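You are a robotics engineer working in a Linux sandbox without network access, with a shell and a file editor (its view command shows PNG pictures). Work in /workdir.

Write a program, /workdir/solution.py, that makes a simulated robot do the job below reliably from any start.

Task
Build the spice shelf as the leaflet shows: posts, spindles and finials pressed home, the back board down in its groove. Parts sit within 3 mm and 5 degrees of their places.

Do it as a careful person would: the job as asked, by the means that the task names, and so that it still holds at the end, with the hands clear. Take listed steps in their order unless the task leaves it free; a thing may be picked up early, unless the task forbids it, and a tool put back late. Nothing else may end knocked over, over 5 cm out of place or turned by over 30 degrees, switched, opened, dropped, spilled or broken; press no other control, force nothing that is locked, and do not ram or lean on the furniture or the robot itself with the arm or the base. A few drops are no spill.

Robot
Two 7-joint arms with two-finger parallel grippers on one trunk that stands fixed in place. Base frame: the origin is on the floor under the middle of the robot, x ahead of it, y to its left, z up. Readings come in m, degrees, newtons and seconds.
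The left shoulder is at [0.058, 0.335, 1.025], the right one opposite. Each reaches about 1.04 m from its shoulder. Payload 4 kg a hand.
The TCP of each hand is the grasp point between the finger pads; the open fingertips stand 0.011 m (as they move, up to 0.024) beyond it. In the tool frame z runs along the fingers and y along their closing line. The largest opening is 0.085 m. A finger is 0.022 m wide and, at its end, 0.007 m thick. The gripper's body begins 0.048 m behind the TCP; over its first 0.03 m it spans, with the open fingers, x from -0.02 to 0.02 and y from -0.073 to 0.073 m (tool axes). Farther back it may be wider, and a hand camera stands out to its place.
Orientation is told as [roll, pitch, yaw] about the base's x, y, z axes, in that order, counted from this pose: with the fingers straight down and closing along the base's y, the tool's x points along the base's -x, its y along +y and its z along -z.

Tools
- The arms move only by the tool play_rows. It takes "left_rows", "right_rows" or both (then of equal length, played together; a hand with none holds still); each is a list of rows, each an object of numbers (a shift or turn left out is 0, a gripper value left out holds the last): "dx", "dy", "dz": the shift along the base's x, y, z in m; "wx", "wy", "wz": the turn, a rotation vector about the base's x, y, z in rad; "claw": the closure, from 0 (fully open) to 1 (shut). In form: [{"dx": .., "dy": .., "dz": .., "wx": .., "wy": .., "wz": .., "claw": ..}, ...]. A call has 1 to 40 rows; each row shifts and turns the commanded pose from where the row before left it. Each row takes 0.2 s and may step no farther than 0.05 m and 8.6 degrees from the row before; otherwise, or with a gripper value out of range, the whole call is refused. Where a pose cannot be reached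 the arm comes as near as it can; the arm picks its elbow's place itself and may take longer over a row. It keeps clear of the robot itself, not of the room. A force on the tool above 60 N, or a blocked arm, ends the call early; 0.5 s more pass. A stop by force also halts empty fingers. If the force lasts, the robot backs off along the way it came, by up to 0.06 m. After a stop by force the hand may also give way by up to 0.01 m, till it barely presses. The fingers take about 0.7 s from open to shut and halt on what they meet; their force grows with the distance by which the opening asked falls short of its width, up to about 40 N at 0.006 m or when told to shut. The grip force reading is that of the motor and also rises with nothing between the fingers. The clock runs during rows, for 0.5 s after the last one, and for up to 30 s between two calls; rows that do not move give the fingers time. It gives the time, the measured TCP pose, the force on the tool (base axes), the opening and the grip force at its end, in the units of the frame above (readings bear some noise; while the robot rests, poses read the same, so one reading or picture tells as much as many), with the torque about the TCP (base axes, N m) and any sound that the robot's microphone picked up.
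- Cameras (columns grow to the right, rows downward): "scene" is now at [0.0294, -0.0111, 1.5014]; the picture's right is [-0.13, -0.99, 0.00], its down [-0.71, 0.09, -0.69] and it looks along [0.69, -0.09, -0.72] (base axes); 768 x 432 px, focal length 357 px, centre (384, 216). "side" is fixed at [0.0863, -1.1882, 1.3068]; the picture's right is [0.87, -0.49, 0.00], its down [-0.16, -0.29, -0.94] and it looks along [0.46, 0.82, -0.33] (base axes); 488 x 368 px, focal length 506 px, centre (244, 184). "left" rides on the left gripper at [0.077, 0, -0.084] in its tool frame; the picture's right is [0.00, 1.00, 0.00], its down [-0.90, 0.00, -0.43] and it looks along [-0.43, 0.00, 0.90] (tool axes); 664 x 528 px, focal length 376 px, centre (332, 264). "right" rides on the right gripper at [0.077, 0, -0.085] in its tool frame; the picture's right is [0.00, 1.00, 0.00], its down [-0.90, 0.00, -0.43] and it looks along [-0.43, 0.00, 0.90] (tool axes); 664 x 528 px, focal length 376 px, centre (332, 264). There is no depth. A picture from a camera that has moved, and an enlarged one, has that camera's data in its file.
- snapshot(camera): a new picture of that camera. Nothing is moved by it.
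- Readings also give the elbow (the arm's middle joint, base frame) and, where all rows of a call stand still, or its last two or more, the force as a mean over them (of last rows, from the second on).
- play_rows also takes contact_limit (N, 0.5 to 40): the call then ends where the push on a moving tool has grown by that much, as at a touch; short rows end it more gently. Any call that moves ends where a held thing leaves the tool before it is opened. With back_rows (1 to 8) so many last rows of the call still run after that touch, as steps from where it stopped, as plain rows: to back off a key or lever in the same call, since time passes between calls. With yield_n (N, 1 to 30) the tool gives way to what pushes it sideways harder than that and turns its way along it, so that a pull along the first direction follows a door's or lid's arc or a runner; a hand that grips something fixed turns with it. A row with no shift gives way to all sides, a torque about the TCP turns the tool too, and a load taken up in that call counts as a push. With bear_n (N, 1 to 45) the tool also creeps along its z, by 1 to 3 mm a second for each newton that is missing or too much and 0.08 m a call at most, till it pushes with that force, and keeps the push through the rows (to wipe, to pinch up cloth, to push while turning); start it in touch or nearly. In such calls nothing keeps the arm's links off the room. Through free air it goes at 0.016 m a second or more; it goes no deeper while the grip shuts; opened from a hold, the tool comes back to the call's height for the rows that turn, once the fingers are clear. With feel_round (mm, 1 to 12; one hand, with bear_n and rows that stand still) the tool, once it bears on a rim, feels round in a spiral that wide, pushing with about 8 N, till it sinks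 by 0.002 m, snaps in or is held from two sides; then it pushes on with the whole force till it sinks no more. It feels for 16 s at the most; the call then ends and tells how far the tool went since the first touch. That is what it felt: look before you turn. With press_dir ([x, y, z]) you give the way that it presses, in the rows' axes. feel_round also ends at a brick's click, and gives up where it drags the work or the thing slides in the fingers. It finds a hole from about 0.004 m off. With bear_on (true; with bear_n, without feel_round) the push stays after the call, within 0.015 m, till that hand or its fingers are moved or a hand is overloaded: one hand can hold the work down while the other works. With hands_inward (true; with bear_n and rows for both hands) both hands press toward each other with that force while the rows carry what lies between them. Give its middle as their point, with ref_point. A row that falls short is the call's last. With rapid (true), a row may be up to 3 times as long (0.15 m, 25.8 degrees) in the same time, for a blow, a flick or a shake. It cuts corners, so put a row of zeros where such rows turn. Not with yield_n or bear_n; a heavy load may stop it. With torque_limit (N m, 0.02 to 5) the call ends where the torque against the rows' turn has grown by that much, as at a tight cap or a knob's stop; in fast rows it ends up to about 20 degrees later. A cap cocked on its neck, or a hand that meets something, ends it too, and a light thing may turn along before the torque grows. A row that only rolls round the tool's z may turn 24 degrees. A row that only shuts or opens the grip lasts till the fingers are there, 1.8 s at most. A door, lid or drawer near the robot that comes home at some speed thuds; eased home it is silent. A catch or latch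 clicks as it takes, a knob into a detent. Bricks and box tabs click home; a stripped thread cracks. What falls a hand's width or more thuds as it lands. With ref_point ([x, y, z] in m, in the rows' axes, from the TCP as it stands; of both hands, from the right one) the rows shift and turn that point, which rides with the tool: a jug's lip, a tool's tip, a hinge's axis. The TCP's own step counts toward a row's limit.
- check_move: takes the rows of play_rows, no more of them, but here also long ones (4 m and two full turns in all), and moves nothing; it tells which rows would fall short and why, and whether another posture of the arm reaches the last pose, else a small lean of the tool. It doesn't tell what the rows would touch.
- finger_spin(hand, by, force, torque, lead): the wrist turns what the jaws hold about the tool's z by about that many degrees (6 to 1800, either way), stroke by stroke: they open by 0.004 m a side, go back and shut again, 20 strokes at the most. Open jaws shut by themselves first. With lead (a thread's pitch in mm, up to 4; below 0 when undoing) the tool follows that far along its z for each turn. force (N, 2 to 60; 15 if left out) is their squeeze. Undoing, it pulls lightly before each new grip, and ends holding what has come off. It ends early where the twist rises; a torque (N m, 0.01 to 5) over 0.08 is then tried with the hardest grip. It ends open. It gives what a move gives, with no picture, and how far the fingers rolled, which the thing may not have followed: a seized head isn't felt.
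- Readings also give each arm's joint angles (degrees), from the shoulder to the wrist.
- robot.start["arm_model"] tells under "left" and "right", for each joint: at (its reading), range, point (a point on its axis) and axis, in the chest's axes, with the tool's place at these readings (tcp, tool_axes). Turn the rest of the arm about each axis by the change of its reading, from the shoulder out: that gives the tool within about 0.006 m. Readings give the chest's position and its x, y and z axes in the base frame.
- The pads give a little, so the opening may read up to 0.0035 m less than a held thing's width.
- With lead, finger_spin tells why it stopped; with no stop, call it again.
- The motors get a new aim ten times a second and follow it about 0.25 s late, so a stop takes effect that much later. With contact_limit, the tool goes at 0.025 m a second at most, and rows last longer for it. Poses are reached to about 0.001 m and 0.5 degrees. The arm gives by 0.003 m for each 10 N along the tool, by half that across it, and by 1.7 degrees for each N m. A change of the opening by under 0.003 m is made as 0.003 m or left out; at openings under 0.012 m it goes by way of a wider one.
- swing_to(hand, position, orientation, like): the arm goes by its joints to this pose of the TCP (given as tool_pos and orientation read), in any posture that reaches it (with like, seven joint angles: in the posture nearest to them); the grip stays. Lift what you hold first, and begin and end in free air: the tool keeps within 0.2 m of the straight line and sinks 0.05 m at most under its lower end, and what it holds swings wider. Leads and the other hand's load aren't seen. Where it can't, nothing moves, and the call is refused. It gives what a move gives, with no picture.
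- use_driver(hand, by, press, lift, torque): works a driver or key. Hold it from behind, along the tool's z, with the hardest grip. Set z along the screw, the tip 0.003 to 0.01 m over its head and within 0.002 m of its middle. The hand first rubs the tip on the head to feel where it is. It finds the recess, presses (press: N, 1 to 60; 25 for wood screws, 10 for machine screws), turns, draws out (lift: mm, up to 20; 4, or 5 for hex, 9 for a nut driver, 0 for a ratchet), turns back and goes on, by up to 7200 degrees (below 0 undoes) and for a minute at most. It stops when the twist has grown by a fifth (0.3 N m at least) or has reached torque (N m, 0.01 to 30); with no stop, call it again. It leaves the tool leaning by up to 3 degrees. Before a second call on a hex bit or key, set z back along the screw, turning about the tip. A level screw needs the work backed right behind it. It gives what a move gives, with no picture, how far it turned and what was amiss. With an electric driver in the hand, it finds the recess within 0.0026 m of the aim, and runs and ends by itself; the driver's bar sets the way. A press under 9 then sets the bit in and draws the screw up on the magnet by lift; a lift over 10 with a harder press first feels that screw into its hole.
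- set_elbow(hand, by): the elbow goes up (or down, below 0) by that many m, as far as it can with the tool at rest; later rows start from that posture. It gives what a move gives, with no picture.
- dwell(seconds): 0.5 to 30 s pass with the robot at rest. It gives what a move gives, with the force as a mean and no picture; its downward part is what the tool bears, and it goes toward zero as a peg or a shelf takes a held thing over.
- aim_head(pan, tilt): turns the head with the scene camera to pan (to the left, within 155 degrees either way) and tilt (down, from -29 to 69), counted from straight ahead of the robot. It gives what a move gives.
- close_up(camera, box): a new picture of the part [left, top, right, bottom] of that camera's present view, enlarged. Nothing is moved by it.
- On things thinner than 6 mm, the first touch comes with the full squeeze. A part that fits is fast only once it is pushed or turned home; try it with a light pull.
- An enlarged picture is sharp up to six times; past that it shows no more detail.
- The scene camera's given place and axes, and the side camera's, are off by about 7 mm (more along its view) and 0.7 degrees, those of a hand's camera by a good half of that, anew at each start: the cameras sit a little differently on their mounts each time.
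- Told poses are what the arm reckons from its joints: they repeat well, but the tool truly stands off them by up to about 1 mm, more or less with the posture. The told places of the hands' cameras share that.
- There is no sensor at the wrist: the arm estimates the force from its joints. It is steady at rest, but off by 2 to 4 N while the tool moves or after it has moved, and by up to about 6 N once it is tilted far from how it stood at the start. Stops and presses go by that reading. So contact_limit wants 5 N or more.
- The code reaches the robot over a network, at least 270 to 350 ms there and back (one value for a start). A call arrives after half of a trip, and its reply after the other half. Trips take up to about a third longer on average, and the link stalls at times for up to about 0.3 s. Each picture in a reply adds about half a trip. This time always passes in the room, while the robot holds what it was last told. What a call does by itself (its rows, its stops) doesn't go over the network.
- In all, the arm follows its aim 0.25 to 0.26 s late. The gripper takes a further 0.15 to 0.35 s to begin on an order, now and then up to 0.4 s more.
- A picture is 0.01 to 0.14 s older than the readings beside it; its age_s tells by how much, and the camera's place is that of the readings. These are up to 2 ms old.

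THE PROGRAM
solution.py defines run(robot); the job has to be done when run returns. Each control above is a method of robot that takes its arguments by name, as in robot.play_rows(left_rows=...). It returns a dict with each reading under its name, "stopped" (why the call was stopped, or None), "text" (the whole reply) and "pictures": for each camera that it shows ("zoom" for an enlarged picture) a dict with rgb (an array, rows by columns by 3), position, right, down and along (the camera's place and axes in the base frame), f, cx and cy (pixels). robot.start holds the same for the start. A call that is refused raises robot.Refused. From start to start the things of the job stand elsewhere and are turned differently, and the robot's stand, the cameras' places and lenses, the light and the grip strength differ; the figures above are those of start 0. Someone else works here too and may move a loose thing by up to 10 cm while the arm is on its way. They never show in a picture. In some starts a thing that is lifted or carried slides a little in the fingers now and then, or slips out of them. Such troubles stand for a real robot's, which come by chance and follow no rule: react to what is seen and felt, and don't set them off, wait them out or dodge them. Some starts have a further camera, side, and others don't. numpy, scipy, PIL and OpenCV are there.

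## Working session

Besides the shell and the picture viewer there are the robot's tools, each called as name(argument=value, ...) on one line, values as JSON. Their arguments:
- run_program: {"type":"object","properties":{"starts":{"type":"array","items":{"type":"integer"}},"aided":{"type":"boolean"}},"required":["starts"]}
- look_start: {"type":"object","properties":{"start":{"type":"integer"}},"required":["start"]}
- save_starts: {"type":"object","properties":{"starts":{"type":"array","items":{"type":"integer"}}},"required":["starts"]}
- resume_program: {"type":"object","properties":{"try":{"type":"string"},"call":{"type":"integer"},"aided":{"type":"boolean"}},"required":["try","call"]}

Start 0 reads:
clock: 0.0
left_tool_pos: [0.4377, 0.6154, 1.0467]
left_orientation: [0.0, 0.0, 0.1]
left_ft_force: [0.0, 0.0, 0.0]
left_torque: [0.0, 0.0, 0.0]
left_grip_width: 0.0851
left_grasp_force: 0.0
left_joint angles: [-21.8, 23.5, 23.9, 78.0, -9.5, 80.4, -134.5]
left_elbow: [0.216, 0.399, 1.4099]
right_tool_pos: [0.4604, -0.2888, 1.0216]
right_orientation: [0.0, 0.0, 0.0]
right_ft_force: [0.0, 0.0, 0.0]
right_torque: [0.0, 0.0, 0.0]
right_grip_width: 0.0851
right_grasp_force: 0.0
right_joint angles: [-42.8, 39.4, -85.6, 92.8, 39.4, 85.0, 134.4]
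right_elbow: [0.244, -0.5159, 1.354]
chest position: [-0.0001, -0.0001, 1.0248]
chest axes: [[1.0, 0.0, 0.0], [0.0, 1.0, 0.0], [0.0, 0.0, 1.0]]
head pan, tilt: [-7.4, 46.1]
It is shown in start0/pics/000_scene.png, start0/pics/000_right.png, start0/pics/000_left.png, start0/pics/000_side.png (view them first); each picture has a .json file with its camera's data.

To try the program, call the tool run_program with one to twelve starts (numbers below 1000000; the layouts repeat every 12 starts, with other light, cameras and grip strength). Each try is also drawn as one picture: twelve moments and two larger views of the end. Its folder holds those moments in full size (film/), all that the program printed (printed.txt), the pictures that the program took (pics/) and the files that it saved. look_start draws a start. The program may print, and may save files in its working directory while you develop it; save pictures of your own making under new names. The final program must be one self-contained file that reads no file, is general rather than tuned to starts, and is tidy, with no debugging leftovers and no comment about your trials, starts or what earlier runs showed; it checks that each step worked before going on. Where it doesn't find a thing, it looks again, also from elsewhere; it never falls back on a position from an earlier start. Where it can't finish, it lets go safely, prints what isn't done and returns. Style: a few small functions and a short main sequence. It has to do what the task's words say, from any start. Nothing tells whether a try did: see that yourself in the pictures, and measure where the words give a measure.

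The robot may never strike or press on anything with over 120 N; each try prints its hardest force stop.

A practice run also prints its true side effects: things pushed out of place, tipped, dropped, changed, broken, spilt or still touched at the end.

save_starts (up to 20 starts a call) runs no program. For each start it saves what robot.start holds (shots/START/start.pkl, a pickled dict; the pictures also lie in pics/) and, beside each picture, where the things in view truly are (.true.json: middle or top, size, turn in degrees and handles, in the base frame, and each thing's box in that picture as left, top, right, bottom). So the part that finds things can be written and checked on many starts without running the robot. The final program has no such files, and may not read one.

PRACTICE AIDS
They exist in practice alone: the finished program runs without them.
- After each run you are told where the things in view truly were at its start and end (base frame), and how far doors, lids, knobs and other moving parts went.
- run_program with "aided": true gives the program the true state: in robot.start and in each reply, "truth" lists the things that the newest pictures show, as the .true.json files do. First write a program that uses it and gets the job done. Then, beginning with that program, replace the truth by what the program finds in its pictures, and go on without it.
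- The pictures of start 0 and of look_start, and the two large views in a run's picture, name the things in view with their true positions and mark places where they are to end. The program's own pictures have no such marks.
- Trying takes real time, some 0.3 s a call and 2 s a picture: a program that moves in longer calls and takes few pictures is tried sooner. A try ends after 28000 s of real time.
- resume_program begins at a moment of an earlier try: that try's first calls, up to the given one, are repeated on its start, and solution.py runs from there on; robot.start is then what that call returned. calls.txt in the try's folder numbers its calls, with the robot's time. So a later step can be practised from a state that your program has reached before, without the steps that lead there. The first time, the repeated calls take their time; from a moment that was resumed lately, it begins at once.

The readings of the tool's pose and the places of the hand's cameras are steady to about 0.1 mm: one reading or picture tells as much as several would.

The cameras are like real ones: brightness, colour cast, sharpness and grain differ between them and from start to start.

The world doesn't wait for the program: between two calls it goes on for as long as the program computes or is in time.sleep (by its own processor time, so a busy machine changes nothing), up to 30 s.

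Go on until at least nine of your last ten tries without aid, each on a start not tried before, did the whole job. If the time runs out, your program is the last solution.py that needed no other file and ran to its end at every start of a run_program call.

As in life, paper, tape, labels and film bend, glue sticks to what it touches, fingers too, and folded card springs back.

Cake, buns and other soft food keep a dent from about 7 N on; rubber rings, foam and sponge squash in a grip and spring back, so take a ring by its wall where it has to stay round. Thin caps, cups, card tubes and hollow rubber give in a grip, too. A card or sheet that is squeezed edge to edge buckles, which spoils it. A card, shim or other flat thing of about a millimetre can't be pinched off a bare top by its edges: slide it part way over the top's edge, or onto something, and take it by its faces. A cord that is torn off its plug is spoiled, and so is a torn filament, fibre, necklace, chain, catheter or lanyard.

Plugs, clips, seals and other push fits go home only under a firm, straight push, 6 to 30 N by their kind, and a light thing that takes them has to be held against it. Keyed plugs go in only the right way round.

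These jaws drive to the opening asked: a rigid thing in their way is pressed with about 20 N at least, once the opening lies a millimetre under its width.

```bash
cd /workdir; ls -laR . | head -50; cat start0/pics/*.json; nproc; free -g; python3 --version
```

```text
.:
total 16
drwxr-xr-x  4 agent agent 4096 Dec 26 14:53 .
drwxr-xr-x 22 root  root  4096 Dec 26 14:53 ..
drwxr-xr-x  2 agent agent 4096 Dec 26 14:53 pics
drwxr-xr-x  3 agent agent 4096 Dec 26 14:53 start0

./pics:
total 8
drwxr-xr-x 2 agent agent 4096 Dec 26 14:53 .
drwxr-xr-x 4 agent agent 4096 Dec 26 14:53 ..

./start0:
total 12
drwxr-xr-x 3 agent agent 4096 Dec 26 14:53 .
drwxr-xr-x 4 agent agent 4096 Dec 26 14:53 ..
drwxr-xr-x 2 agent agent 4096 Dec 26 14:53 pics

./start0/pics:
total 1732
drwxr-xr-x 2 agent agent   4096 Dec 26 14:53 .
drwxr-xr-x 3 agent agent   4096 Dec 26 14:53 ..
-rw-r--r-- 1 agent agent    195 Jan  1  1970 000_left.json
-rw-r--r-- 1 agent agent 468313 Jan  1  1970 000_left.png
-rw-r--r-- 1 agent agent    195 Jan  1  1970 000_right.json
-rw-r--r-- 1 agent agent 407306 Jan  1  1970 000_right.png
-rw-r--r-- 1 agent agent    199 Jan  1  1970 000_scene.json
-rw-r--r-- 1 agent agent 575835 Jan  1  1970 000_scene.png
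-rw-r--r-- 1 agent agent    199 Jan  1  1970 000_side.json
-rw-r--r-- 1 agent agent 289412 Jan  1  1970 000_side.png
{"position": [0.3602, 0.6164, 1.1307], "right": [-0.0015, 1.0, 0.0006], "down": [0.9023, 0.0011, 0.4313], "along": [0.4313, 0.0011, -0.9023], "f": 375.5, "cx": 332.0, "cy": 264.0, "age_s": 0.025}{"position": [0.3837, -0.2899, 1.1062], "right": [0.0007, 1.0, 0.0007], "down": [0.9023, -0.001, 0.4311], "along": [0.4311, 0.0003, -0.9023], "f": 375.5, "cx": 332.0, "cy": 264.0, "age_s": 0.034}{"position": [0.0294, -0.0111, 1.5014], "right": [-0.1289, -0.9917, 0.0], "down": [-0.7142, 0.0928, -0.6938], "along": [0.688, -0.0894, -0.7202], "f": 356.9, "cx": 384.0, "cy": 216.0, "age_s": 0.034}{"position": [0.0863, -1.1882, 1.3068], "right": [0.8725, -0.4887, 0.0], "down": [-0.1618, -0.2889, -0.9436], "along": [0.4611, 0.8232, -0.3311], "f": 505.5, "cx": 244.0, "cy": 184.0, "age_s": 0.057}2
               total        used        free      shared  buff/cache   available
Mem:               3           0           3           0           0           3
Swap:              0           0           0
Python 3.13.15
```

View /workdir/start0/pics/000_scene.png

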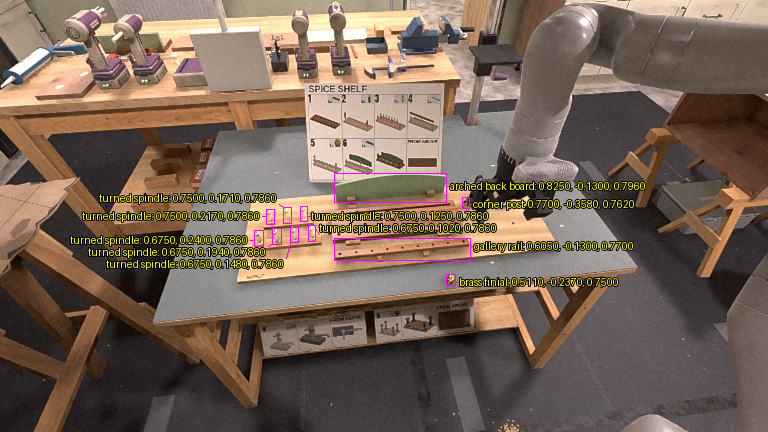

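View /workdir/start0/pics/000_right.png

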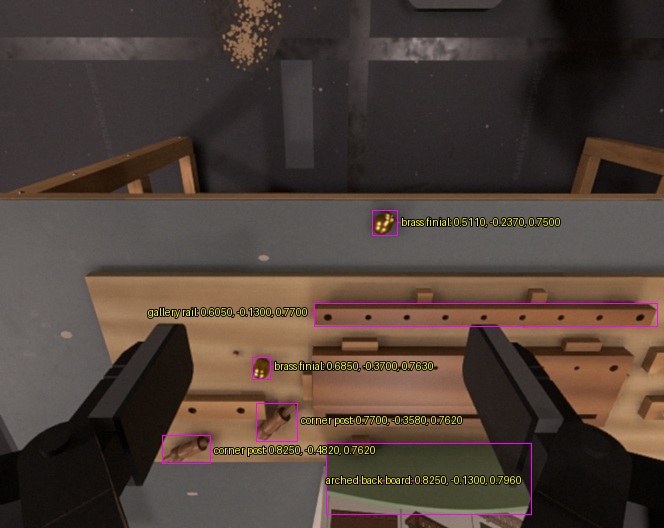

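View /workdir/start0/pics/000_left.png

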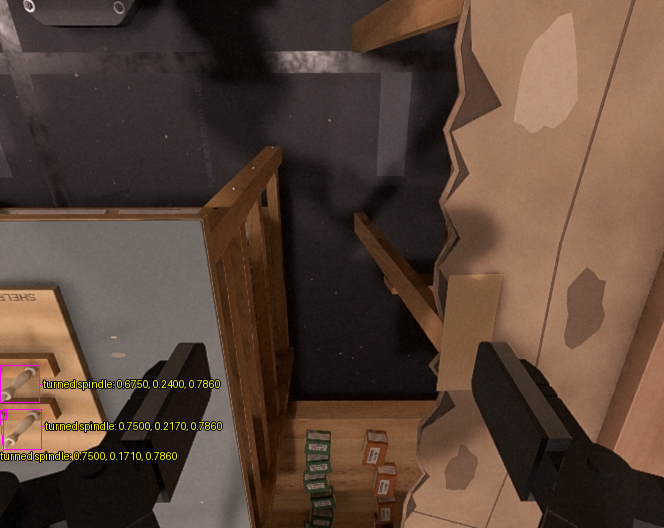

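View /workdir/start0/pics/000_side.png

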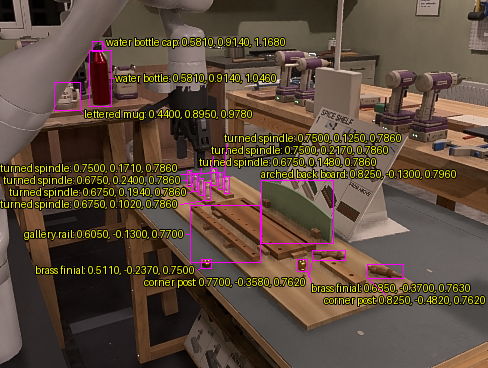

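save_starts(starts=[0,1,2,3,4,5,6,7,8,9,10,11])

```text
shots/0: start.pkl, pics/000_scene.true.json, pics/000_right.true.json, pics/000_left.true.json, pics/000_side.true.json
shots/1: start.pkl, pics/000_scene.true.json, pics/000_right.true.json, pics/000_left.true.json, pics/000_side.true.json
shots/2: start.pkl, pics/000_scene.true.json, pics/000_right.true.json, pics/000_left.true.json, pics/000_side.true.json
shots/3: start.pkl, pics/000_scene.true.json, pics/000_right.true.json, pics/000_left.true.json, pics/000_side.true.json
shots/4: start.pkl, pics/000_scene.true.json, pics/000_right.true.json, pics/000_left.true.json, pics/000_side.true.json
shots/5: start.pkl, pics/000_scene.true.json, pics/000_right.true.json, pics/000_left.true.json, pics/000_side.true.json
shots/6: start.pkl, pics/000_scene.true.json, pics/000_right.true.json, pics/000_left.true.json, pics/000_side.true.json
shots/7: start.pkl, pics/000_scene.true.json, pics/000_right.true.json, pics/000_left.true.json, pics/000_side.true.json
shots/8: start.pkl, pics/000_scene.true.json, pics/000_right.true.json, pics/000_left.true.json, pics/000_side.true.json
shots/9: start.pkl, pics/000_scene.true.json, pics/000_right.true.json, pics/000_left.true.json, pics/000_side.true.json
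shots/10: start.pkl, pics/000_scene.true.json, pics/000_right.true.json, pics/000_left.true.json, pics/000_side.true.json
shots/11: start.pkl, pics/000_scene.true.json, pics/000_right.true.json, pics/000_left.true.json, pics/000_side.true.json
```

```bash
cd /workdir; ls -R shots/0; cat shots/0/pics/000_scene.true.json; echo; cat shots/0/pics/000_right.true.json; echo; python3 -c "
import pickle
s=pickle.load(open('shots/0/start.pkl','rb'))
for k,v in s.items():
    if k=='pictures':
        for c,p in v.items(): print(c,{a:(b if a!='rgb' else b.shape) for a,b in p.items()})
    else: print(k,':',v)
"
```

```text
shots/0:
pics
start.pkl

shots/0/pics:
000_left.json
000_left.png
000_left.true.json
000_right.json
000_right.png
000_right.true.json
000_scene.json
000_scene.png
000_scene.true.json
000_side.json
000_side.png
000_side.true.json
{"time_s": 0.0, "things": [{"name": "gallery rail", "centre": [0.605, -0.13, 0.77], "size": [0.352, 0.02, 0.012], "yaw": -90.0, "tilt": 0, "foot_top_z": [0.764, 0.776], "box": [334, 238, 470, 260]}, {"name": "arched back board", "centre": [0.825, -0.13, 0.796], "size": [0.33, 0.008, 0.088], "yaw": -90.0, "tilt": 0, "foot_top_z": [0.752, 0.84], "box": [334, 173, 446, 202]}, {"name": "turned spindle", "centre": [0.675, 0.24, 0.786], "size": [0.013, 0.013, 0.063], "yaw": -90.0, "tilt": 0, "foot_top_z": [0.755, 0.818], "box": [254, 230, 263, 246]}, {"name": "turned spindle", "centre": [0.675, 0.194, 0.786], "size": [0.013, 0.013, 0.063], "yaw": -90.0, "tilt": 0, "foot_top_z": [0.755, 0.818], "box": [272, 228, 281, 244]}, {"name": "turned spindle", "centre": [0.675, 0.148, 0.786], "size": [0.013, 0.013, 0.063], "yaw": -90.0, "tilt": 0, "foot_top_z": [0.755, 0.818], "box": [290, 227, 298, 242]}, {"name": "turned spindle", "centre": [0.675, 0.102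, 0.786], "size": [0.013, 0.013, 0.063], "yaw": -90.0, "tilt": 0, "foot_top_z": [0.755, 0.818], "box": [308, 225, 315, 241]}, {"name": "turned spindle", "centre": [0.75, 0.217, 0.786], "size": [0.013, 0.013, 0.063], "yaw": -90.0, "tilt": 0, "foot_top_z": [0.755, 0.818], "box": [266, 209, 274, 224]}, {"name": "turned spindle", "centre": [0.75, 0.171, 0.786], "size": [0.013, 0.013, 0.063], "yaw": -90.0, "tilt": 0, "foot_top_z": [0.755, 0.818], "box": [283, 207, 291, 223]}, {"name": "turned spindle", "centre": [0.75, 0.125, 0.786], "size": [0.013, 0.013, 0.063], "yaw": -90.0, "tilt": 0, "foot_top_z": [0.755, 0.818], "box": [300, 206, 307, 221]}, {"name": "corner post", "centre": [0.77, -0.358, 0.762], "size": [0.02, 0.02, 0.076], "yaw": 177.0, "tilt": 90, "foot_top_z": [0.752, 0.772], "box": [462, 197, 469, 208]}, {"name": "brass finial", "centre": [0.685, -0.37, 0.763], "size": [0.02, 0.02, 0.022], "yaw": -143.0, "tilt": 0, "foot_top_z": [0.752, 0.774]}, {"name": "corner post", "centre": [0.825, -0.482, 0.762], "size": [0.02, 0.02, 0.076], "yaw": -111.0, "tilt": 90, "foot_top_z": [0.752, 0.772]}, {"name": "brass finial", "centre": [0.511, -0.237, 0.75], "size": [0.02, 0.02, 0.022], "yaw": 35.0, "tilt": 94, "foot_top_z": [0.736, 0.763], "box": [446, 274, 455, 285]}, {"name": "lettered mug", "centre": [0.44, 0.895, 0.978], "size": [0.115, 0.08, 0.097], "yaw": -38.0, "tilt": 0, "foot_top_z": [0.929, 1.026]}, {"name": "water bottle", "centre": [0.581, 0.914, 1.046], "size": [0.073, 0.073, 0.233], "yaw": 20.0, "tilt": 0, "foot_top_z": [0.929, 1.162]}, {"name": "water bottle cap", "centre": [0.581, 0.914, 1.168], "size": [0.038, 0.038, 0.044], "yaw": 20.0, "tilt": 0, "foot_top_z": [1.146, 1.19]}]}
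{"time_s": 0.0, "things": [{"name": "gallery rail", "centre": [0.605, -0.13, 0.77], "size": [0.352, 0.02, 0.012], "yaw": -90.0, "tilt": 0, "foot_top_z": [0.764, 0.776], "box": [314, 303, 657, 326]}, {"name": "arched back board", "centre": [0.825, -0.13, 0.796], "size": [0.33, 0.008, 0.088], "yaw": -90.0, "tilt": 0, "foot_top_z": [0.752, 0.84], "box": [326, 443, 531, 514]}, {"name": "turned spindle", "centre": [0.675, 0.24, 0.786], "size": [0.013, 0.013, 0.063], "yaw": -90.0, "tilt": 0, "foot_top_z": [0.755, 0.818]}, {"name": "turned spindle", "centre": [0.675, 0.194, 0.786], "size": [0.013, 0.013, 0.063], "yaw": -90.0, "tilt": 0, "foot_top_z": [0.755, 0.818]}, {"name": "turned spindle", "centre": [0.675, 0.148, 0.786], "size": [0.013, 0.013, 0.063], "yaw": -90.0, "tilt": 0, "foot_top_z": [0.755, 0.818]}, {"name": "turned spindle", "centre": [0.675, 0.102, 0.786], "size": [0.013, 0.013, 0.063], "yaw": -90.0, "tilt": 0, "foot_top_z": [0.755, 0.818]}, {"name": "turned spindle", "centre": [0.75, 0.217, 0.786], "size": [0.013, 0.013, 0.063], "yaw": -90.0, "tilt": 0, "foot_top_z": [0.755, 0.818]}, {"name": "turned spindle", "centre": [0.75, 0.171, 0.786], "size": [0.013, 0.013, 0.063], "yaw": -90.0, "tilt": 0, "foot_top_z": [0.755, 0.818]}, {"name": "turned spindle", "centre": [0.75, 0.125, 0.786], "size": [0.013, 0.013, 0.063], "yaw": -90.0, "tilt": 0, "foot_top_z": [0.755, 0.818]}, {"name": "corner post", "centre": [0.77, -0.358, 0.762], "size": [0.02, 0.02, 0.076], "yaw": 177.0, "tilt": 90, "foot_top_z": [0.752, 0.772], "box": [256, 403, 297, 441]}, {"name": "brass finial", "centre": [0.685, -0.37, 0.763], "size": [0.02, 0.02, 0.022], "yaw": -143.0, "tilt": 0, "foot_top_z": [0.752, 0.774], "box": [252, 357, 270, 379]}, {"name": "corner post", "centre": [0.825, -0.482, 0.762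], "size": [0.02, 0.02, 0.076], "yaw": -111.0, "tilt": 90, "foot_top_z": [0.752, 0.772], "box": [162, 435, 210, 463]}, {"name": "brass finial", "centre": [0.511, -0.237, 0.75], "size": [0.02, 0.02, 0.022], "yaw": 35.0, "tilt": 94, "foot_top_z": [0.736, 0.763], "box": [372, 210, 397, 235]}, {"name": "lettered mug", "centre": [0.44, 0.895, 0.978], "size": [0.115, 0.08, 0.097], "yaw": -38.0, "tilt": 0, "foot_top_z": [0.929, 1.026]}, {"name": "water bottle", "centre": [0.581, 0.914, 1.046], "size": [0.073, 0.073, 0.233], "yaw": 20.0, "tilt": 0, "foot_top_z": [0.929, 1.162]}, {"name": "water bottle cap", "centre": [0.581, 0.914, 1.168], "size": [0.038, 0.038, 0.044], "yaw": 20.0, "tilt": 0, "foot_top_z": [1.146, 1.19]}]}
stopped : None
text : clock: 0.0
left_tool_pos: [0.4377, 0.6154, 1.0467]
left_orientation: [0.0, 0.0, 0.1]
left_ft_force: [0.0, 0.0, 0.0]
left_torque: [0.0, 0.0, 0.0]
left_grip_width: 0.0851
left_grasp_force: 0.0
left_joint angles: [-21.8, 23.5, 23.9, 78.0, -9.5, 80.4, -134.5]
left_elbow: [0.216, 0.399, 1.4099]
right_tool_pos: [0.4604, -0.2888, 1.0216]
right_orientation: [0.0, 0.0, 0.0]
right_ft_force: [0.0, 0.0, 0.0]
right_torque: [0.0, 0.0, 0.0]
right_grip_width: 0.0851
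right_grasp_force: 0.0
right_joint angles: [-42.8, 39.4, -85.6, 92.8, 39.4, 85.0, 134.4]
right_elbow: [0.244, -0.5159, 1.354]
chest position: [-0.0001, -0.0001, 1.0248]
chest axes: [[1.0, 0.0, 0.0], [0.0, 1.0, 0.0], [0.0, 0.0, 1.0]]
head pan, tilt: [-7.4, 46.1]
clock : 0.0
left_tool_pos : [0.4377, 0.6154, 1.0467]
left_orientation : [0.0, 0.0, 0.1]
left_ft_force : [0.0, 0.0, 0.0]
left_torque : [0.0, 0.0, 0.0]
left_grip_width : 0.0851
left_grasp_force : 0.0
left_joint angles : [-21.8, 23.5, 23.9, 78.0, -9.5, 80.4, -134.5]
left_elbow : [0.216, 0.399, 1.4099]
right_tool_pos : [0.4604, -0.2888, 1.0216]
right_orientation : [0.0, 0.0, 0.0]
right_ft_force : [0.0, 0.0, 0.0]
right_torque : [0.0, 0.0, 0.0]
right_grip_width : 0.0851
right_grasp_force : 0.0
right_joint angles : [-42.8, 39.4, -85.6, 92.8, 39.4, 85.0, 134.4]
right_elbow : [0.244, -0.5159, 1.354]
chest position : [-0.0001, -0.0001, 1.0248]
chest axes : [[1.0, 0.0, 0.0], [0.0, 1.0, 0.0], [0.0, 0.0, 1.0]]
head pan, tilt : [-7.4, 46.1]
scene {'position': array([ 0.0294, -0.0111,  1.5014]), 'right': array([-0.1289, -0.9917,  0.    ]), 'down': array([-0.7142,  0.0928, -0.6938]), 'along': array([ 0.688 , -0.0894, -0.7202]), 'f': 356.9, 'cx': 384.0, 'cy': 216.0, 'age_s': 0.034, 'rgb': (432, 768, 3)}
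right {'position': array([ 0.3837, -0.2899,  1.1062]), 'right': array([7.e-04, 1.e+00, 7.e-04]), 'down': array([ 0.9023, -0.001 ,  0.4311]), 'along': array([ 4.311e-01,  3.000e-04, -9.023e-01]), 'f': 375.5, 'cx': 332.0, 'cy': 264.0, 'age_s': 0.034, 'rgb': (528, 664, 3)}
left {'position': array([0.3602, 0.6164, 1.1307]), 'right': array([-1.5e-03,  1.0e+00,  6.0e-04]), 'down': array([0.9023, 0.0011, 0.4313]), 'along': array([ 0.4313,  0.0011, -0.9023]), 'f': 375.5, 'cx': 332.0, 'cy': 264.0, 'age_s': 0.025, 'rgb': (528, 664, 3)}
side {'position': array([ 0.0863, -1.1882,  1.3068]), 'right': array([ 0.8725, -0.4887,  0.    ]), 'down': array([-0.1618, -0.2889, -0.9436]), 'along': array([ 0.4611,  0.8232, -0.3311]), 'f': 505.5, 'cx': 244.0, 'cy': 184.0, 'age_s': 0.057, 'rgb': (368, 488, 3)}
arm_model : {'left': {'at': [-21.83, 23.54, 23.95, 77.97, -9.47, 80.43, -134.5], 'range': [[-175.0, 175.0], [-126.0, 126.0], [-175.0, 175.0], [2.0, 145.0], [-175.0, 175.0], [-117.0, 117.0], [-175.0, 175.0]], 'point': [[0.06, 0.33, -0.1284], [0.058, 0.335, 0.0], [0.1336, 0.3722, 0.1929], [0.216, 0.3989, 0.3847], [0.3643, 0.5411, 0.3491], [0.4375, 0.6156, 0.3315], [0.4377, 0.6155, 0.164]], 'axis': [[0.0, 0.0, -1.0], [-0.3719, 0.9283, 0.0], [0.3708, 0.1485, 0.9168], [-0.6853, 0.71, 0.1621], [0.6903, 0.7042, -0.166], [-0.7141, 0.7, -0.0002], [0.0003, 0.0, -1.0]], 'slides': [False, False, False, False, False, False, False], 'tcp': [0.4377, 0.6155, 0.022], 'tool_axes': [[-1.0, -0.0012, -0.0003], [-0.0012, 1.0, 0.0], [0.0003, 0.0, -1.0]]}, 'right': {'at': [-42.84, 39.37, -85.57, 92.8, 39.4, 85.0, 134.44], 'range': [[-175.0, 175.0], [-126.0, 126.0], [-175.0, 175.0], [2.0, 145.0], [-175.0, 175.0], [-117.0, 117.0], [-175.0, 175.0]], 'point': [[0.06, -0.33, -0.1284], [0.0563, -0.3339, 0.0], [0.1499, -0.4293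, 0.1626], [0.2444, -0.5164, 0.3293], [0.3867, -0.3645, 0.3153], [0.4605, -0.2891, 0.3061], [0.4604, -0.2889, 0.1387]], 'axis': [[0.0, 0.0, 1.0], [0.6799, 0.7333, 0.0], [-0.4651, 0.4313, -0.7731], [-0.5127, 0.5807, 0.6324], [-0.6981, -0.7107, 0.0867], [-0.7134, 0.7007, 0.0001], [-0.0002, -0.0004, 1.0]], 'slides': [False, False, False, False, False, False, False], 'tcp': [0.4604, -0.2889, -0.0034], 'tool_axes': [[-1.0, 0.0009, -0.0002], [0.0009, 1.0, 0.0004], [0.0002, 0.0004, -1.0]]}}
```

```bash
cd /workdir; python3 -c "
import pickle,json,glob
for i in range(12):
    s=pickle.load(open(f'shots/{i}/start.pkl','rb'))
    print('=== start',i, list(s['pictures']), s['left_tool_pos'], s['right_tool_pos'], s['head pan, tilt'], s['chest position'], s['pictures']['scene']['position'], s['pictures']['scene']['f'], s['pictures']['right']['f'])
    t=json.load(open(f'shots/{i}/pics/000_scene.true.json'))
    for th in t['things']:
        print('  ',th['name'],th['centre'],th['size'],th['yaw'],th['tilt'],th['foot_top_z'])
"
python3 -c "
from PIL import Image
import pickle
ims=[Image.fromarray(pickle.load(open(f'/workdir/shots/{i}/start.pkl','rb'))['pictures']['scene']['rgb']) for i in range(12)]
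for k in range(2):
    W=Image.new('RGB',(768*2,432*3))
    for j in range(6): W.paste(ims[k*6+j],((j%2)*768,(j//2)*432))
    W.save(f'/tmp/m{k}.png')
"
```

```text
=== start 0 ['scene', 'right', 'left', 'side'] [0.4377, 0.6154, 1.0467] [0.4604, -0.2888, 1.0216] [-7.4, 46.1] [-0.0001, -0.0001, 1.0248] [ 0.0294 -0.0111  1.5014] 356.9 375.5
   gallery rail [0.605, -0.13, 0.77] [0.352, 0.02, 0.012] -90.0 0 [0.764, 0.776]
   arched back board [0.825, -0.13, 0.796] [0.33, 0.008, 0.088] -90.0 0 [0.752, 0.84]
   turned spindle [0.675, 0.24, 0.786] [0.013, 0.013, 0.063] -90.0 0 [0.755, 0.818]
   turned spindle [0.675, 0.194, 0.786] [0.013, 0.013, 0.063] -90.0 0 [0.755, 0.818]
   turned spindle [0.675, 0.148, 0.786] [0.013, 0.013, 0.063] -90.0 0 [0.755, 0.818]
   turned spindle [0.675, 0.102, 0.786] [0.013, 0.013, 0.063] -90.0 0 [0.755, 0.818]
   turned spindle [0.75, 0.217, 0.786] [0.013, 0.013, 0.063] -90.0 0 [0.755, 0.818]
   turned spindle [0.75, 0.171, 0.786] [0.013, 0.013, 0.063] -90.0 0 [0.755, 0.818]
   turned spindle [0.75, 0.125, 0.786] [0.013, 0.013, 0.063] -90.0 0 [0.755, 0.818]
   corner post [0.77, -0.358, 0.762] [0.02, 0.02, 0.076] 177.0 90 [0.752, 0.772]
   brass finial [0.685, -0.37, 0.763] [0.02, 0.02, 0.022] -143.0 0 [0.752, 0.774]
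   corner post [0.825, -0.482, 0.762] [0.02, 0.02, 0.076] -111.0 90 [0.752, 0.772]
   brass finial [0.511, -0.237, 0.75] [0.02, 0.02, 0.022] 35.0 94 [0.736, 0.763]
   lettered mug [0.44, 0.895, 0.978] [0.115, 0.08, 0.097] -38.0 0 [0.929, 1.026]
   water bottle [0.581, 0.914, 1.046] [0.073, 0.073, 0.233] 20.0 0 [0.929, 1.162]
   water bottle cap [0.581, 0.914, 1.168] [0.038, 0.038, 0.044] 20.0 0 [1.146, 1.19]
=== start 1 ['scene', 'right', 'left', 'side'] [0.3109, 0.5727, 1.1001] [0.4293, -0.1648, 1.0911] [-9.7, 42.4] [-0.0001, -0.0002, 1.0247] [ 0.0321 -0.015   1.5071] 274.2 375.5
   gallery rail [0.605, -0.03, 0.77] [0.352, 0.02, 0.012] -90.0 0 [0.764, 0.776]
   arched back board [0.825, -0.03, 0.796] [0.33, 0.008, 0.088] -90.0 0 [0.752, 0.84]
   turned spindle [0.675, 0.34, 0.786] [0.013, 0.013, 0.063] -90.0 0 [0.755, 0.818]
   turned spindle [0.675, 0.294, 0.786] [0.013, 0.013, 0.063] -90.0 0 [0.755, 0.818]
   turned spindle [0.675, 0.248, 0.786] [0.013, 0.013, 0.063] -90.0 0 [0.755, 0.818]
   turned spindle [0.675, 0.202, 0.786] [0.013, 0.013, 0.063] -90.0 0 [0.755, 0.818]
   turned spindle [0.75, 0.317, 0.786] [0.013, 0.013, 0.063] -90.0 0 [0.755, 0.818]
   turned spindle [0.75, 0.271, 0.786] [0.013, 0.013, 0.063] -90.0 0 [0.755, 0.818]
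   turned spindle [0.75, 0.225, 0.786] [0.013, 0.013, 0.063] -90.0 0 [0.755, 0.818]
   corner post [0.788, -0.261, 0.762] [0.02, 0.02, 0.076] -67.0 90 [0.752, 0.772]
   brass finial [0.58, -0.295, 0.763] [0.02, 0.02, 0.022] -64.0 0 [0.752, 0.774]
   corner post [0.831, -0.405, 0.762] [0.02, 0.02, 0.076] 158.0 90 [0.752, 0.772]
   brass finial [0.73, -0.253, 0.763] [0.02, 0.02, 0.022] 152.0 0 [0.752, 0.774]
=== start 2 ['scene', 'right', 'left', 'side'] [0.4031, 0.6562, 1.0457] [0.4049, -0.2181, 1.0902] [-1.0, 55.0] [0.0, 0.0002, 1.0249] [ 2.0700e-02 -1.4000e-03  1.4886e+00] 311.2 375.5
   gallery rail [0.605, -0.03, 0.77] [0.352, 0.02, 0.012] -90.0 0 [0.764, 0.776]
   arched back board [0.825, -0.03, 0.796] [0.33, 0.008, 0.088] -90.0 0 [0.752, 0.84]
   turned spindle [0.675, 0.34, 0.786] [0.013, 0.013, 0.063] -90.0 0 [0.755, 0.818]
   turned spindle [0.675, 0.294, 0.786] [0.013, 0.013, 0.063] -90.0 0 [0.755, 0.818]
   turned spindle [0.675, 0.248, 0.786] [0.013, 0.013, 0.063] -90.0 0 [0.755, 0.818]
   turned spindle [0.675, 0.202, 0.786] [0.013, 0.013, 0.063] -90.0 0 [0.755, 0.818]
   turned spindle [0.75, 0.317, 0.786] [0.013, 0.013, 0.063] -90.0 0 [0.755, 0.818]
   turned spindle [0.75, 0.271, 0.786] [0.013, 0.013, 0.063] -90.0 0 [0.755, 0.818]
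   turned spindle [0.75, 0.225, 0.786] [0.013, 0.013, 0.063] -90.0 0 [0.755, 0.818]
   corner post [0.737, -0.248, 0.762] [0.02, 0.02, 0.076] 45.0 90 [0.752, 0.772]
   brass finial [0.517, -0.315, 0.75] [0.02, 0.02, 0.022] -88.0 94 [0.735, 0.765]
   corner post [0.773, -0.434, 0.762] [0.02, 0.02, 0.076] 141.0 90 [0.752, 0.772]
   brass finial [0.613, -0.292, 0.763] [0.02, 0.02, 0.022] -148.0 0 [0.752, 0.774]
   lettered mug [0.44, 0.995, 0.978] [0.115, 0.08, 0.097] -38.0 0 [0.929, 1.026]
=== start 3 ['scene', 'right', 'left', 'side'] [0.4931, 0.2286, 1.0628] [0.5158, -0.1703, 0.9992] [-4.3, 35.9] [0.0, -0.0, 1.0249] [ 0.0379 -0.0071  1.5174] 324.3 375.5
   gallery rail [0.605, -0.03, 0.77] [0.352, 0.02, 0.012] -90.0 0 [0.764, 0.776]
   arched back board [0.825, -0.03, 0.796] [0.33, 0.008, 0.088] -90.0 0 [0.752, 0.84]
   turned spindle [0.675, 0.34, 0.786] [0.013, 0.013, 0.063] -90.0 0 [0.755, 0.818]
   turned spindle [0.675, 0.294, 0.786] [0.013, 0.013, 0.063] -90.0 0 [0.755, 0.818]
   turned spindle [0.675, 0.248, 0.786] [0.013, 0.013, 0.063] -90.0 0 [0.755, 0.818]
   turned spindle [0.675, 0.202, 0.786] [0.013, 0.013, 0.063] -90.0 0 [0.755, 0.818]
   turned spindle [0.75, 0.317, 0.786] [0.013, 0.013, 0.063] -90.0 0 [0.755, 0.818]
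   turned spindle [0.75, 0.271, 0.786] [0.013, 0.013, 0.063] -90.0 0 [0.755, 0.818]
   turned spindle [0.75, 0.225, 0.786] [0.013, 0.013, 0.063] -90.0 0 [0.755, 0.818]
   corner post [0.773, -0.259, 0.762] [0.02, 0.02, 0.076] 31.0 90 [0.752, 0.772]
   brass finial [0.592, -0.266, 0.763] [0.02, 0.02, 0.022] -162.0 0 [0.752, 0.774]
   corner post [0.788, -0.389, 0.762] [0.02, 0.02, 0.076] 91.0 90 [0.752, 0.772]
   brass finial [0.703, -0.298, 0.763] [0.02, 0.02, 0.022] 18.0 0 [0.752, 0.774]
   oak shelf board [0.715, -0.03, 0.761] [0.36, 0.11, 0.018] -90.0 0 [0.752, 0.77]
   shelf kit board [0.715, -0.03, 0.756] [0.84, 0.29, 0.032] -90.0 0 [0.74, 0.772]
=== start 4 ['scene', 'right', 'left', 'side'] [0.4747, 0.2642, 1.0478] [0.4149, -0.1984, 1.089] [3.5, 42.7] [-0.0, -0.0001, 1.0249] [0.0329 0.0055 1.5066] 342.1 375.5
   gallery rail [0.605, -0.03, 0.77] [0.352, 0.02, 0.012] -90.0 0 [0.764, 0.776]
   arched back board [0.825, -0.03, 0.796] [0.33, 0.008, 0.088] -90.0 0 [0.752, 0.84]
   turned spindle [0.675, 0.34, 0.786] [0.013, 0.013, 0.063] -90.0 0 [0.755, 0.818]
   turned spindle [0.675, 0.294, 0.786] [0.013, 0.013, 0.063] -90.0 0 [0.755, 0.818]
   turned spindle [0.675, 0.248, 0.786] [0.013, 0.013, 0.063] -90.0 0 [0.755, 0.818]
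   turned spindle [0.675, 0.202, 0.786] [0.013, 0.013, 0.063] -90.0 0 [0.755, 0.818]
   turned spindle [0.75, 0.317, 0.786] [0.013, 0.013, 0.063] -90.0 0 [0.755, 0.818]
   turned spindle [0.75, 0.271, 0.786] [0.013, 0.013, 0.063] -90.0 0 [0.755, 0.818]
   turned spindle [0.75, 0.225, 0.786] [0.013, 0.013, 0.063] -90.0 0 [0.755, 0.818]
   corner post [0.842, -0.239, 0.762] [0.02, 0.02, 0.076] 142.0 90 [0.752, 0.772]
   brass finial [0.514, -0.22, 0.75] [0.02, 0.02, 0.022] 90.0 94 [0.735, 0.765]
   corner post [0.785, -0.429, 0.762] [0.02, 0.02, 0.076] 4.0 90 [0.752, 0.772]
   brass finial [0.646, -0.257, 0.763] [0.02, 0.02, 0.022] 108.0 0 [0.752, 0.774]
=== start 5 ['scene', 'right', 'left', 'side'] [0.3946, 0.5597, 1.0926] [0.3764, 0.0088, 1.0955] [52.4, 50.6] [-0.0002, 0.0001, 1.0247] [-0.0061  0.0646  1.4948] 346.4 375.5
   gallery rail [0.52, 0.406, 0.77] [0.352, 0.02, 0.012] -45.0 0 [0.764, 0.776]
   arched back board [0.675, 0.562, 0.796] [0.33, 0.008, 0.088] -45.0 0 [0.752, 0.84]
   turned spindle [0.308, 0.718, 0.786] [0.013, 0.013, 0.063] -45.0 0 [0.755, 0.818]
   turned spindle [0.34, 0.685, 0.786] [0.013, 0.013, 0.063] -45.0 0 [0.755, 0.818]
   turned spindle [0.373, 0.653, 0.786] [0.013, 0.013, 0.063] -45.0 0 [0.755, 0.818]
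   turned spindle [0.405, 0.62, 0.786] [0.013, 0.013, 0.063] -45.0 0 [0.755, 0.818]
   turned spindle [0.377, 0.754, 0.786] [0.013, 0.013, 0.063] -45.0 0 [0.755, 0.818]
   turned spindle [0.41, 0.722, 0.786] [0.013, 0.013, 0.063] -45.0 0 [0.755, 0.818]
   turned spindle [0.442, 0.689, 0.786] [0.013, 0.013, 0.063] -45.0 0 [0.755, 0.818]
   corner post [0.856, 0.369, 0.762] [0.02, 0.02, 0.076] 122.0 90 [0.752, 0.772]
   brass finial [0.692, 0.235, 0.763] [0.02, 0.02, 0.022] 135.0 0 [0.752, 0.774]
   corner post [0.905, 0.345, 0.762] [0.02, 0.02, 0.076] -154.0 90 [0.752, 0.772]
   brass finial [0.718, 0.315, 0.763] [0.02, 0.02, 0.022] 54.0 0 [0.752, 0.774]
   oak shelf board [0.598, 0.484, 0.761] [0.36, 0.11, 0.018] -45.0 0 [0.752, 0.77]
   shelf kit board [0.598, 0.484, 0.756] [0.84, 0.29, 0.032] -45.0 0 [0.74, 0.772]
=== start 6 ['scene', 'right', 'left', 'side'] [0.493, 0.302, 1.0574] [0.4344, -0.1509, 1.098] [-0.5, 46.4] [0.0, -0.0001, 1.025] [ 2.9800e-02 -7.0000e-04  1.5009e+00] 340.3 375.5
   gallery rail [0.605, 0.02, 0.77] [0.352, 0.02, 0.012] -90.0 0 [0.764, 0.776]
   arched back board [0.825, 0.02, 0.796] [0.33, 0.008, 0.088] -90.0 0 [0.752, 0.84]
   turned spindle [0.675, 0.39, 0.786] [0.013, 0.013, 0.063] -90.0 0 [0.755, 0.818]
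   turned spindle [0.675, 0.344, 0.786] [0.013, 0.013, 0.063] -90.0 0 [0.755, 0.818]
   turned spindle [0.675, 0.298, 0.786] [0.013, 0.013, 0.063] -90.0 0 [0.755, 0.818]
   turned spindle [0.675, 0.252, 0.786] [0.013, 0.013, 0.063] -90.0 0 [0.755, 0.818]
   turned spindle [0.75, 0.367, 0.786] [0.013, 0.013, 0.063] -90.0 0 [0.755, 0.818]
   turned spindle [0.75, 0.321, 0.786] [0.013, 0.013, 0.063] -90.0 0 [0.755, 0.818]
   turned spindle [0.75, 0.275, 0.786] [0.013, 0.013, 0.063] -90.0 0 [0.755, 0.818]
   corner post [0.84, -0.182, 0.762] [0.02, 0.02, 0.076] -32.0 90 [0.752, 0.772]
   brass finial [0.584, -0.2, 0.763] [0.02, 0.02, 0.022] -177.0 0 [0.752, 0.774]
   corner post [0.761, -0.362, 0.762] [0.02, 0.02, 0.076] 52.0 90 [0.752, 0.772]
   brass finial [0.622, -0.21, 0.763] [0.02, 0.02, 0.022] 71.0 0 [0.752, 0.774]
=== start 7 ['scene', 'right', 'left', 'side'] [0.4757, 0.5887, 1.0296] [0.3758, 0.0259, 0.9939] [31.1, 43.6] [0.0, 0.0, 1.0247] [0.0197 0.0456 1.5052] 321.7 375.5
   gallery rail [0.52, 0.406, 0.77] [0.352, 0.02, 0.012] -45.0 0 [0.764, 0.776]
   arched back board [0.675, 0.562, 0.796] [0.33, 0.008, 0.088] -45.0 0 [0.752, 0.84]
   turned spindle [0.308, 0.718, 0.786] [0.013, 0.013, 0.063] -45.0 0 [0.755, 0.818]
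   turned spindle [0.34, 0.685, 0.786] [0.013, 0.013, 0.063] -45.0 0 [0.755, 0.818]
   turned spindle [0.373, 0.653, 0.786] [0.013, 0.013, 0.063] -45.0 0 [0.755, 0.818]
   turned spindle [0.405, 0.62, 0.786] [0.013, 0.013, 0.063] -45.0 0 [0.755, 0.818]
   turned spindle [0.377, 0.754, 0.786] [0.013, 0.013, 0.063] -45.0 0 [0.755, 0.818]
   turned spindle [0.41, 0.722, 0.786] [0.013, 0.013, 0.063] -45.0 0 [0.755, 0.818]
   turned spindle [0.442, 0.689, 0.786] [0.013, 0.013, 0.063] -45.0 0 [0.755, 0.818]
   corner post [0.845, 0.38, 0.762] [0.02, 0.02, 0.076] -149.0 90 [0.752, 0.772]
   brass finial [0.695, 0.269, 0.763] [0.02, 0.02, 0.022] 133.0 0 [0.752, 0.774]
   corner post [0.926, 0.263, 0.762] [0.02, 0.02, 0.076] -149.0 90 [0.752, 0.772]
   brass finial [0.691, 0.21, 0.763] [0.02, 0.02, 0.022] -1.0 0 [0.752, 0.774]
   oak shelf board [0.598, 0.484, 0.761] [0.36, 0.11, 0.018] -45.0 0 [0.752, 0.77]
   shelf kit board [0.598, 0.484, 0.756] [0.84, 0.29, 0.032] -45.0 0 [0.74, 0.772]
   spice shelf leaflet [0.828, 0.658, 0.873] [0.42, 0.193, 0.265] -38.0 0 [0.74, 1.005]
=== start 8 ['scene', 'right', 'left', 'side'] [0.5239, 0.1436, 1.0254] [0.4146, -0.1974, 1.0731] [-1.1, 47.1] [0.0001, 0.0, 1.0248] [ 0.0292 -0.0016  1.4999] 348.0 375.5
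   gallery rail [0.605, -0.08, 0.77] [0.352, 0.02, 0.012] -90.0 0 [0.764, 0.776]
   arched back board [0.825, -0.08, 0.796] [0.33, 0.008, 0.088] -90.0 0 [0.752, 0.84]
   turned spindle [0.675, 0.29, 0.786] [0.013, 0.013, 0.063] -90.0 0 [0.755, 0.818]
   turned spindle [0.675, 0.244, 0.786] [0.013, 0.013, 0.063] -90.0 0 [0.755, 0.818]
   turned spindle [0.675, 0.198, 0.786] [0.013, 0.013, 0.063] -90.0 0 [0.755, 0.818]
   turned spindle [0.675, 0.152, 0.786] [0.013, 0.013, 0.063] -90.0 0 [0.755, 0.818]
   turned spindle [0.75, 0.267, 0.786] [0.013, 0.013, 0.063] -90.0 0 [0.755, 0.818]
   turned spindle [0.75, 0.221, 0.786] [0.013, 0.013, 0.063] -90.0 0 [0.755, 0.818]
   turned spindle [0.75, 0.175, 0.786] [0.013, 0.013, 0.063] -90.0 0 [0.755, 0.818]
   corner post [0.84, -0.38, 0.762] [0.02, 0.02, 0.076] 162.0 90 [0.752, 0.772]
   brass finial [0.597, -0.281, 0.763] [0.02, 0.02, 0.022] -70.0 0 [0.752, 0.774]
   corner post [0.807, -0.411, 0.762] [0.02, 0.02, 0.076] -127.0 90 [0.752, 0.772]
   brass finial [0.705, -0.315, 0.763] [0.02, 0.02, 0.022] -178.0 0 [0.752, 0.774]
   oak shelf board [0.715, -0.08, 0.761] [0.36, 0.11, 0.018] -90.0 0 [0.752, 0.77]
   shelf kit board [0.715, -0.08, 0.756] [0.84, 0.29, 0.032] -90.0 0 [0.74, 0.772]
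=== start 9 ['scene', 'right', 'left', 'side'] [0.4057, 0.6521, 1.0041] [0.5047, -0.2006, 0.9958] [4.7, 49.9] [0.0001, -0.0003, 1.0248] [0.0261 0.0068 1.4958] 325.9 375.5
   gallery rail [0.605, -0.03, 0.77] [0.352, 0.02, 0.012] -90.0 0 [0.764, 0.776]
   arched back board [0.825, -0.03, 0.796] [0.33, 0.008, 0.088] -90.0 0 [0.752, 0.84]
   turned spindle [0.675, 0.34, 0.786] [0.013, 0.013, 0.063] -90.0 0 [0.755, 0.818]
   turned spindle [0.675, 0.294, 0.786] [0.013, 0.013, 0.063] -90.0 0 [0.755, 0.818]
   turned spindle [0.675, 0.248, 0.786] [0.013, 0.013, 0.063] -90.0 0 [0.755, 0.818]
   turned spindle [0.675, 0.202, 0.786] [0.013, 0.013, 0.063] -90.0 0 [0.755, 0.818]
   turned spindle [0.75, 0.317, 0.786] [0.013, 0.013, 0.063] -90.0 0 [0.755, 0.818]
   turned spindle [0.75, 0.271, 0.786] [0.013, 0.013, 0.063] -90.0 0 [0.755, 0.818]
   turned spindle [0.75, 0.225, 0.786] [0.013, 0.013, 0.063] -90.0 0 [0.755, 0.818]
   corner post [0.815, -0.225, 0.762] [0.02, 0.02, 0.076] 169.0 90 [0.752, 0.772]
   brass finial [0.521, -0.019, 0.75] [0.02, 0.02, 0.022] -111.0 94 [0.736, 0.763]
   corner post [0.782, -0.35, 0.762] [0.02, 0.02, 0.076] -146.0 90 [0.752, 0.772]
   brass finial [0.67, -0.36, 0.763] [0.02, 0.02, 0.022] -90.0 0 [0.752, 0.774]
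   lettered mug [0.44, 0.995, 0.978] [0.115, 0.08, 0.097] -38.0 0 [0.929, 1.026]
   oak shelf board [0.715, -0.03, 0.761] [0.36, 0.11, 0.018] -90.0 0 [0.752, 0.77]
   shelf kit board [0.715, -0.03, 0.756] [0.84, 0.29, 0.032] -90.0 0 [0.74, 0.772]
=== start 10 ['scene', 'right', 'left', 'side'] [0.4037, 0.6554, 0.9917] [0.4226, -0.181, 1.0985] [1.9, 47.4] [-0.0001, 0.0001, 1.025] [0.0288 0.0028 1.4995] 263.7 375.5
   gallery rail [0.605, -0.03, 0.77] [0.352, 0.02, 0.012] -90.0 0 [0.764, 0.776]
   arched back board [0.825, -0.03, 0.796] [0.33, 0.008, 0.088] -90.0 0 [0.752, 0.84]
   turned spindle [0.675, 0.34, 0.786] [0.013, 0.013, 0.063] -90.0 0 [0.755, 0.818]
   turned spindle [0.675, 0.294, 0.786] [0.013, 0.013, 0.063] -90.0 0 [0.755, 0.818]
   turned spindle [0.675, 0.248, 0.786] [0.013, 0.013, 0.063] -90.0 0 [0.755, 0.818]
   turned spindle [0.675, 0.202, 0.786] [0.013, 0.013, 0.063] -90.0 0 [0.755, 0.818]
   turned spindle [0.75, 0.317, 0.786] [0.013, 0.013, 0.063] -90.0 0 [0.755, 0.818]
   turned spindle [0.75, 0.271, 0.786] [0.013, 0.013, 0.063] -90.0 0 [0.755, 0.818]
   turned spindle [0.75, 0.225, 0.786] [0.013, 0.013, 0.063] -90.0 0 [0.755, 0.818]
   corner post [0.739, -0.259, 0.762] [0.02, 0.02, 0.076] 30.0 90 [0.752, 0.772]
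   brass finial [0.576, -0.281, 0.763] [0.02, 0.02, 0.022] 103.0 0 [0.752, 0.774]
   corner post [0.814, -0.345, 0.762] [0.02, 0.02, 0.076] 154.0 90 [0.752, 0.772]
   brass finial [0.633, -0.299, 0.763] [0.02, 0.02, 0.022] -27.0 0 [0.752, 0.774]
   lettered mug [0.44, 0.995, 0.978] [0.115, 0.08, 0.097] -38.0 0 [0.929, 1.026]
   water bottle [0.581, 1.014, 1.046] [0.073, 0.073, 0.233] 20.0 0 [0.929, 1.162]
=== start 11 ['scene', 'right', 'left', 'side'] [0.4049, 0.2179, 1.0989] [0.4374, -0.1393, 1.0839] [2.1, 46.8] [-0.0, 0.0002, 1.0247] [0.0293 0.0032 1.5003] 263.8 375.5
   gallery rail [0.605, -0.03, 0.77] [0.352, 0.02, 0.012] -90.0 0 [0.764, 0.776]
   arched back board [0.825, -0.03, 0.796] [0.33, 0.008, 0.088] -90.0 0 [0.752, 0.84]
   turned spindle [0.675, 0.34, 0.786] [0.013, 0.013, 0.063] -90.0 0 [0.755, 0.818]
   turned spindle [0.675, 0.294, 0.786] [0.013, 0.013, 0.063] -90.0 0 [0.755, 0.818]
   turned spindle [0.675, 0.248, 0.786] [0.013, 0.013, 0.063] -90.0 0 [0.755, 0.818]
   turned spindle [0.675, 0.202, 0.786] [0.013, 0.013, 0.063] -90.0 0 [0.755, 0.818]
   turned spindle [0.75, 0.317, 0.786] [0.013, 0.013, 0.063] -90.0 0 [0.755, 0.818]
   turned spindle [0.75, 0.271, 0.786] [0.013, 0.013, 0.063] -90.0 0 [0.755, 0.818]
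   turned spindle [0.75, 0.225, 0.786] [0.013, 0.013, 0.063] -90.0 0 [0.755, 0.818]
   corner post [0.798, -0.221, 0.762] [0.02, 0.02, 0.076] -112.0 90 [0.752, 0.772]
   brass finial [0.597, -0.288, 0.763] [0.02, 0.02, 0.022] 7.0 0 [0.752, 0.774]
   corner post [0.768, -0.416, 0.762] [0.02, 0.02, 0.076] 6.0 90 [0.752, 0.772]
   brass finial [0.619, -0.242, 0.763] [0.02, 0.02, 0.022] -147.0 0 [0.752, 0.774]
   oak shelf board [0.715, -0.03, 0.761] [0.36, 0.11, 0.018] -90.0 0 [0.752, 0.77]
```

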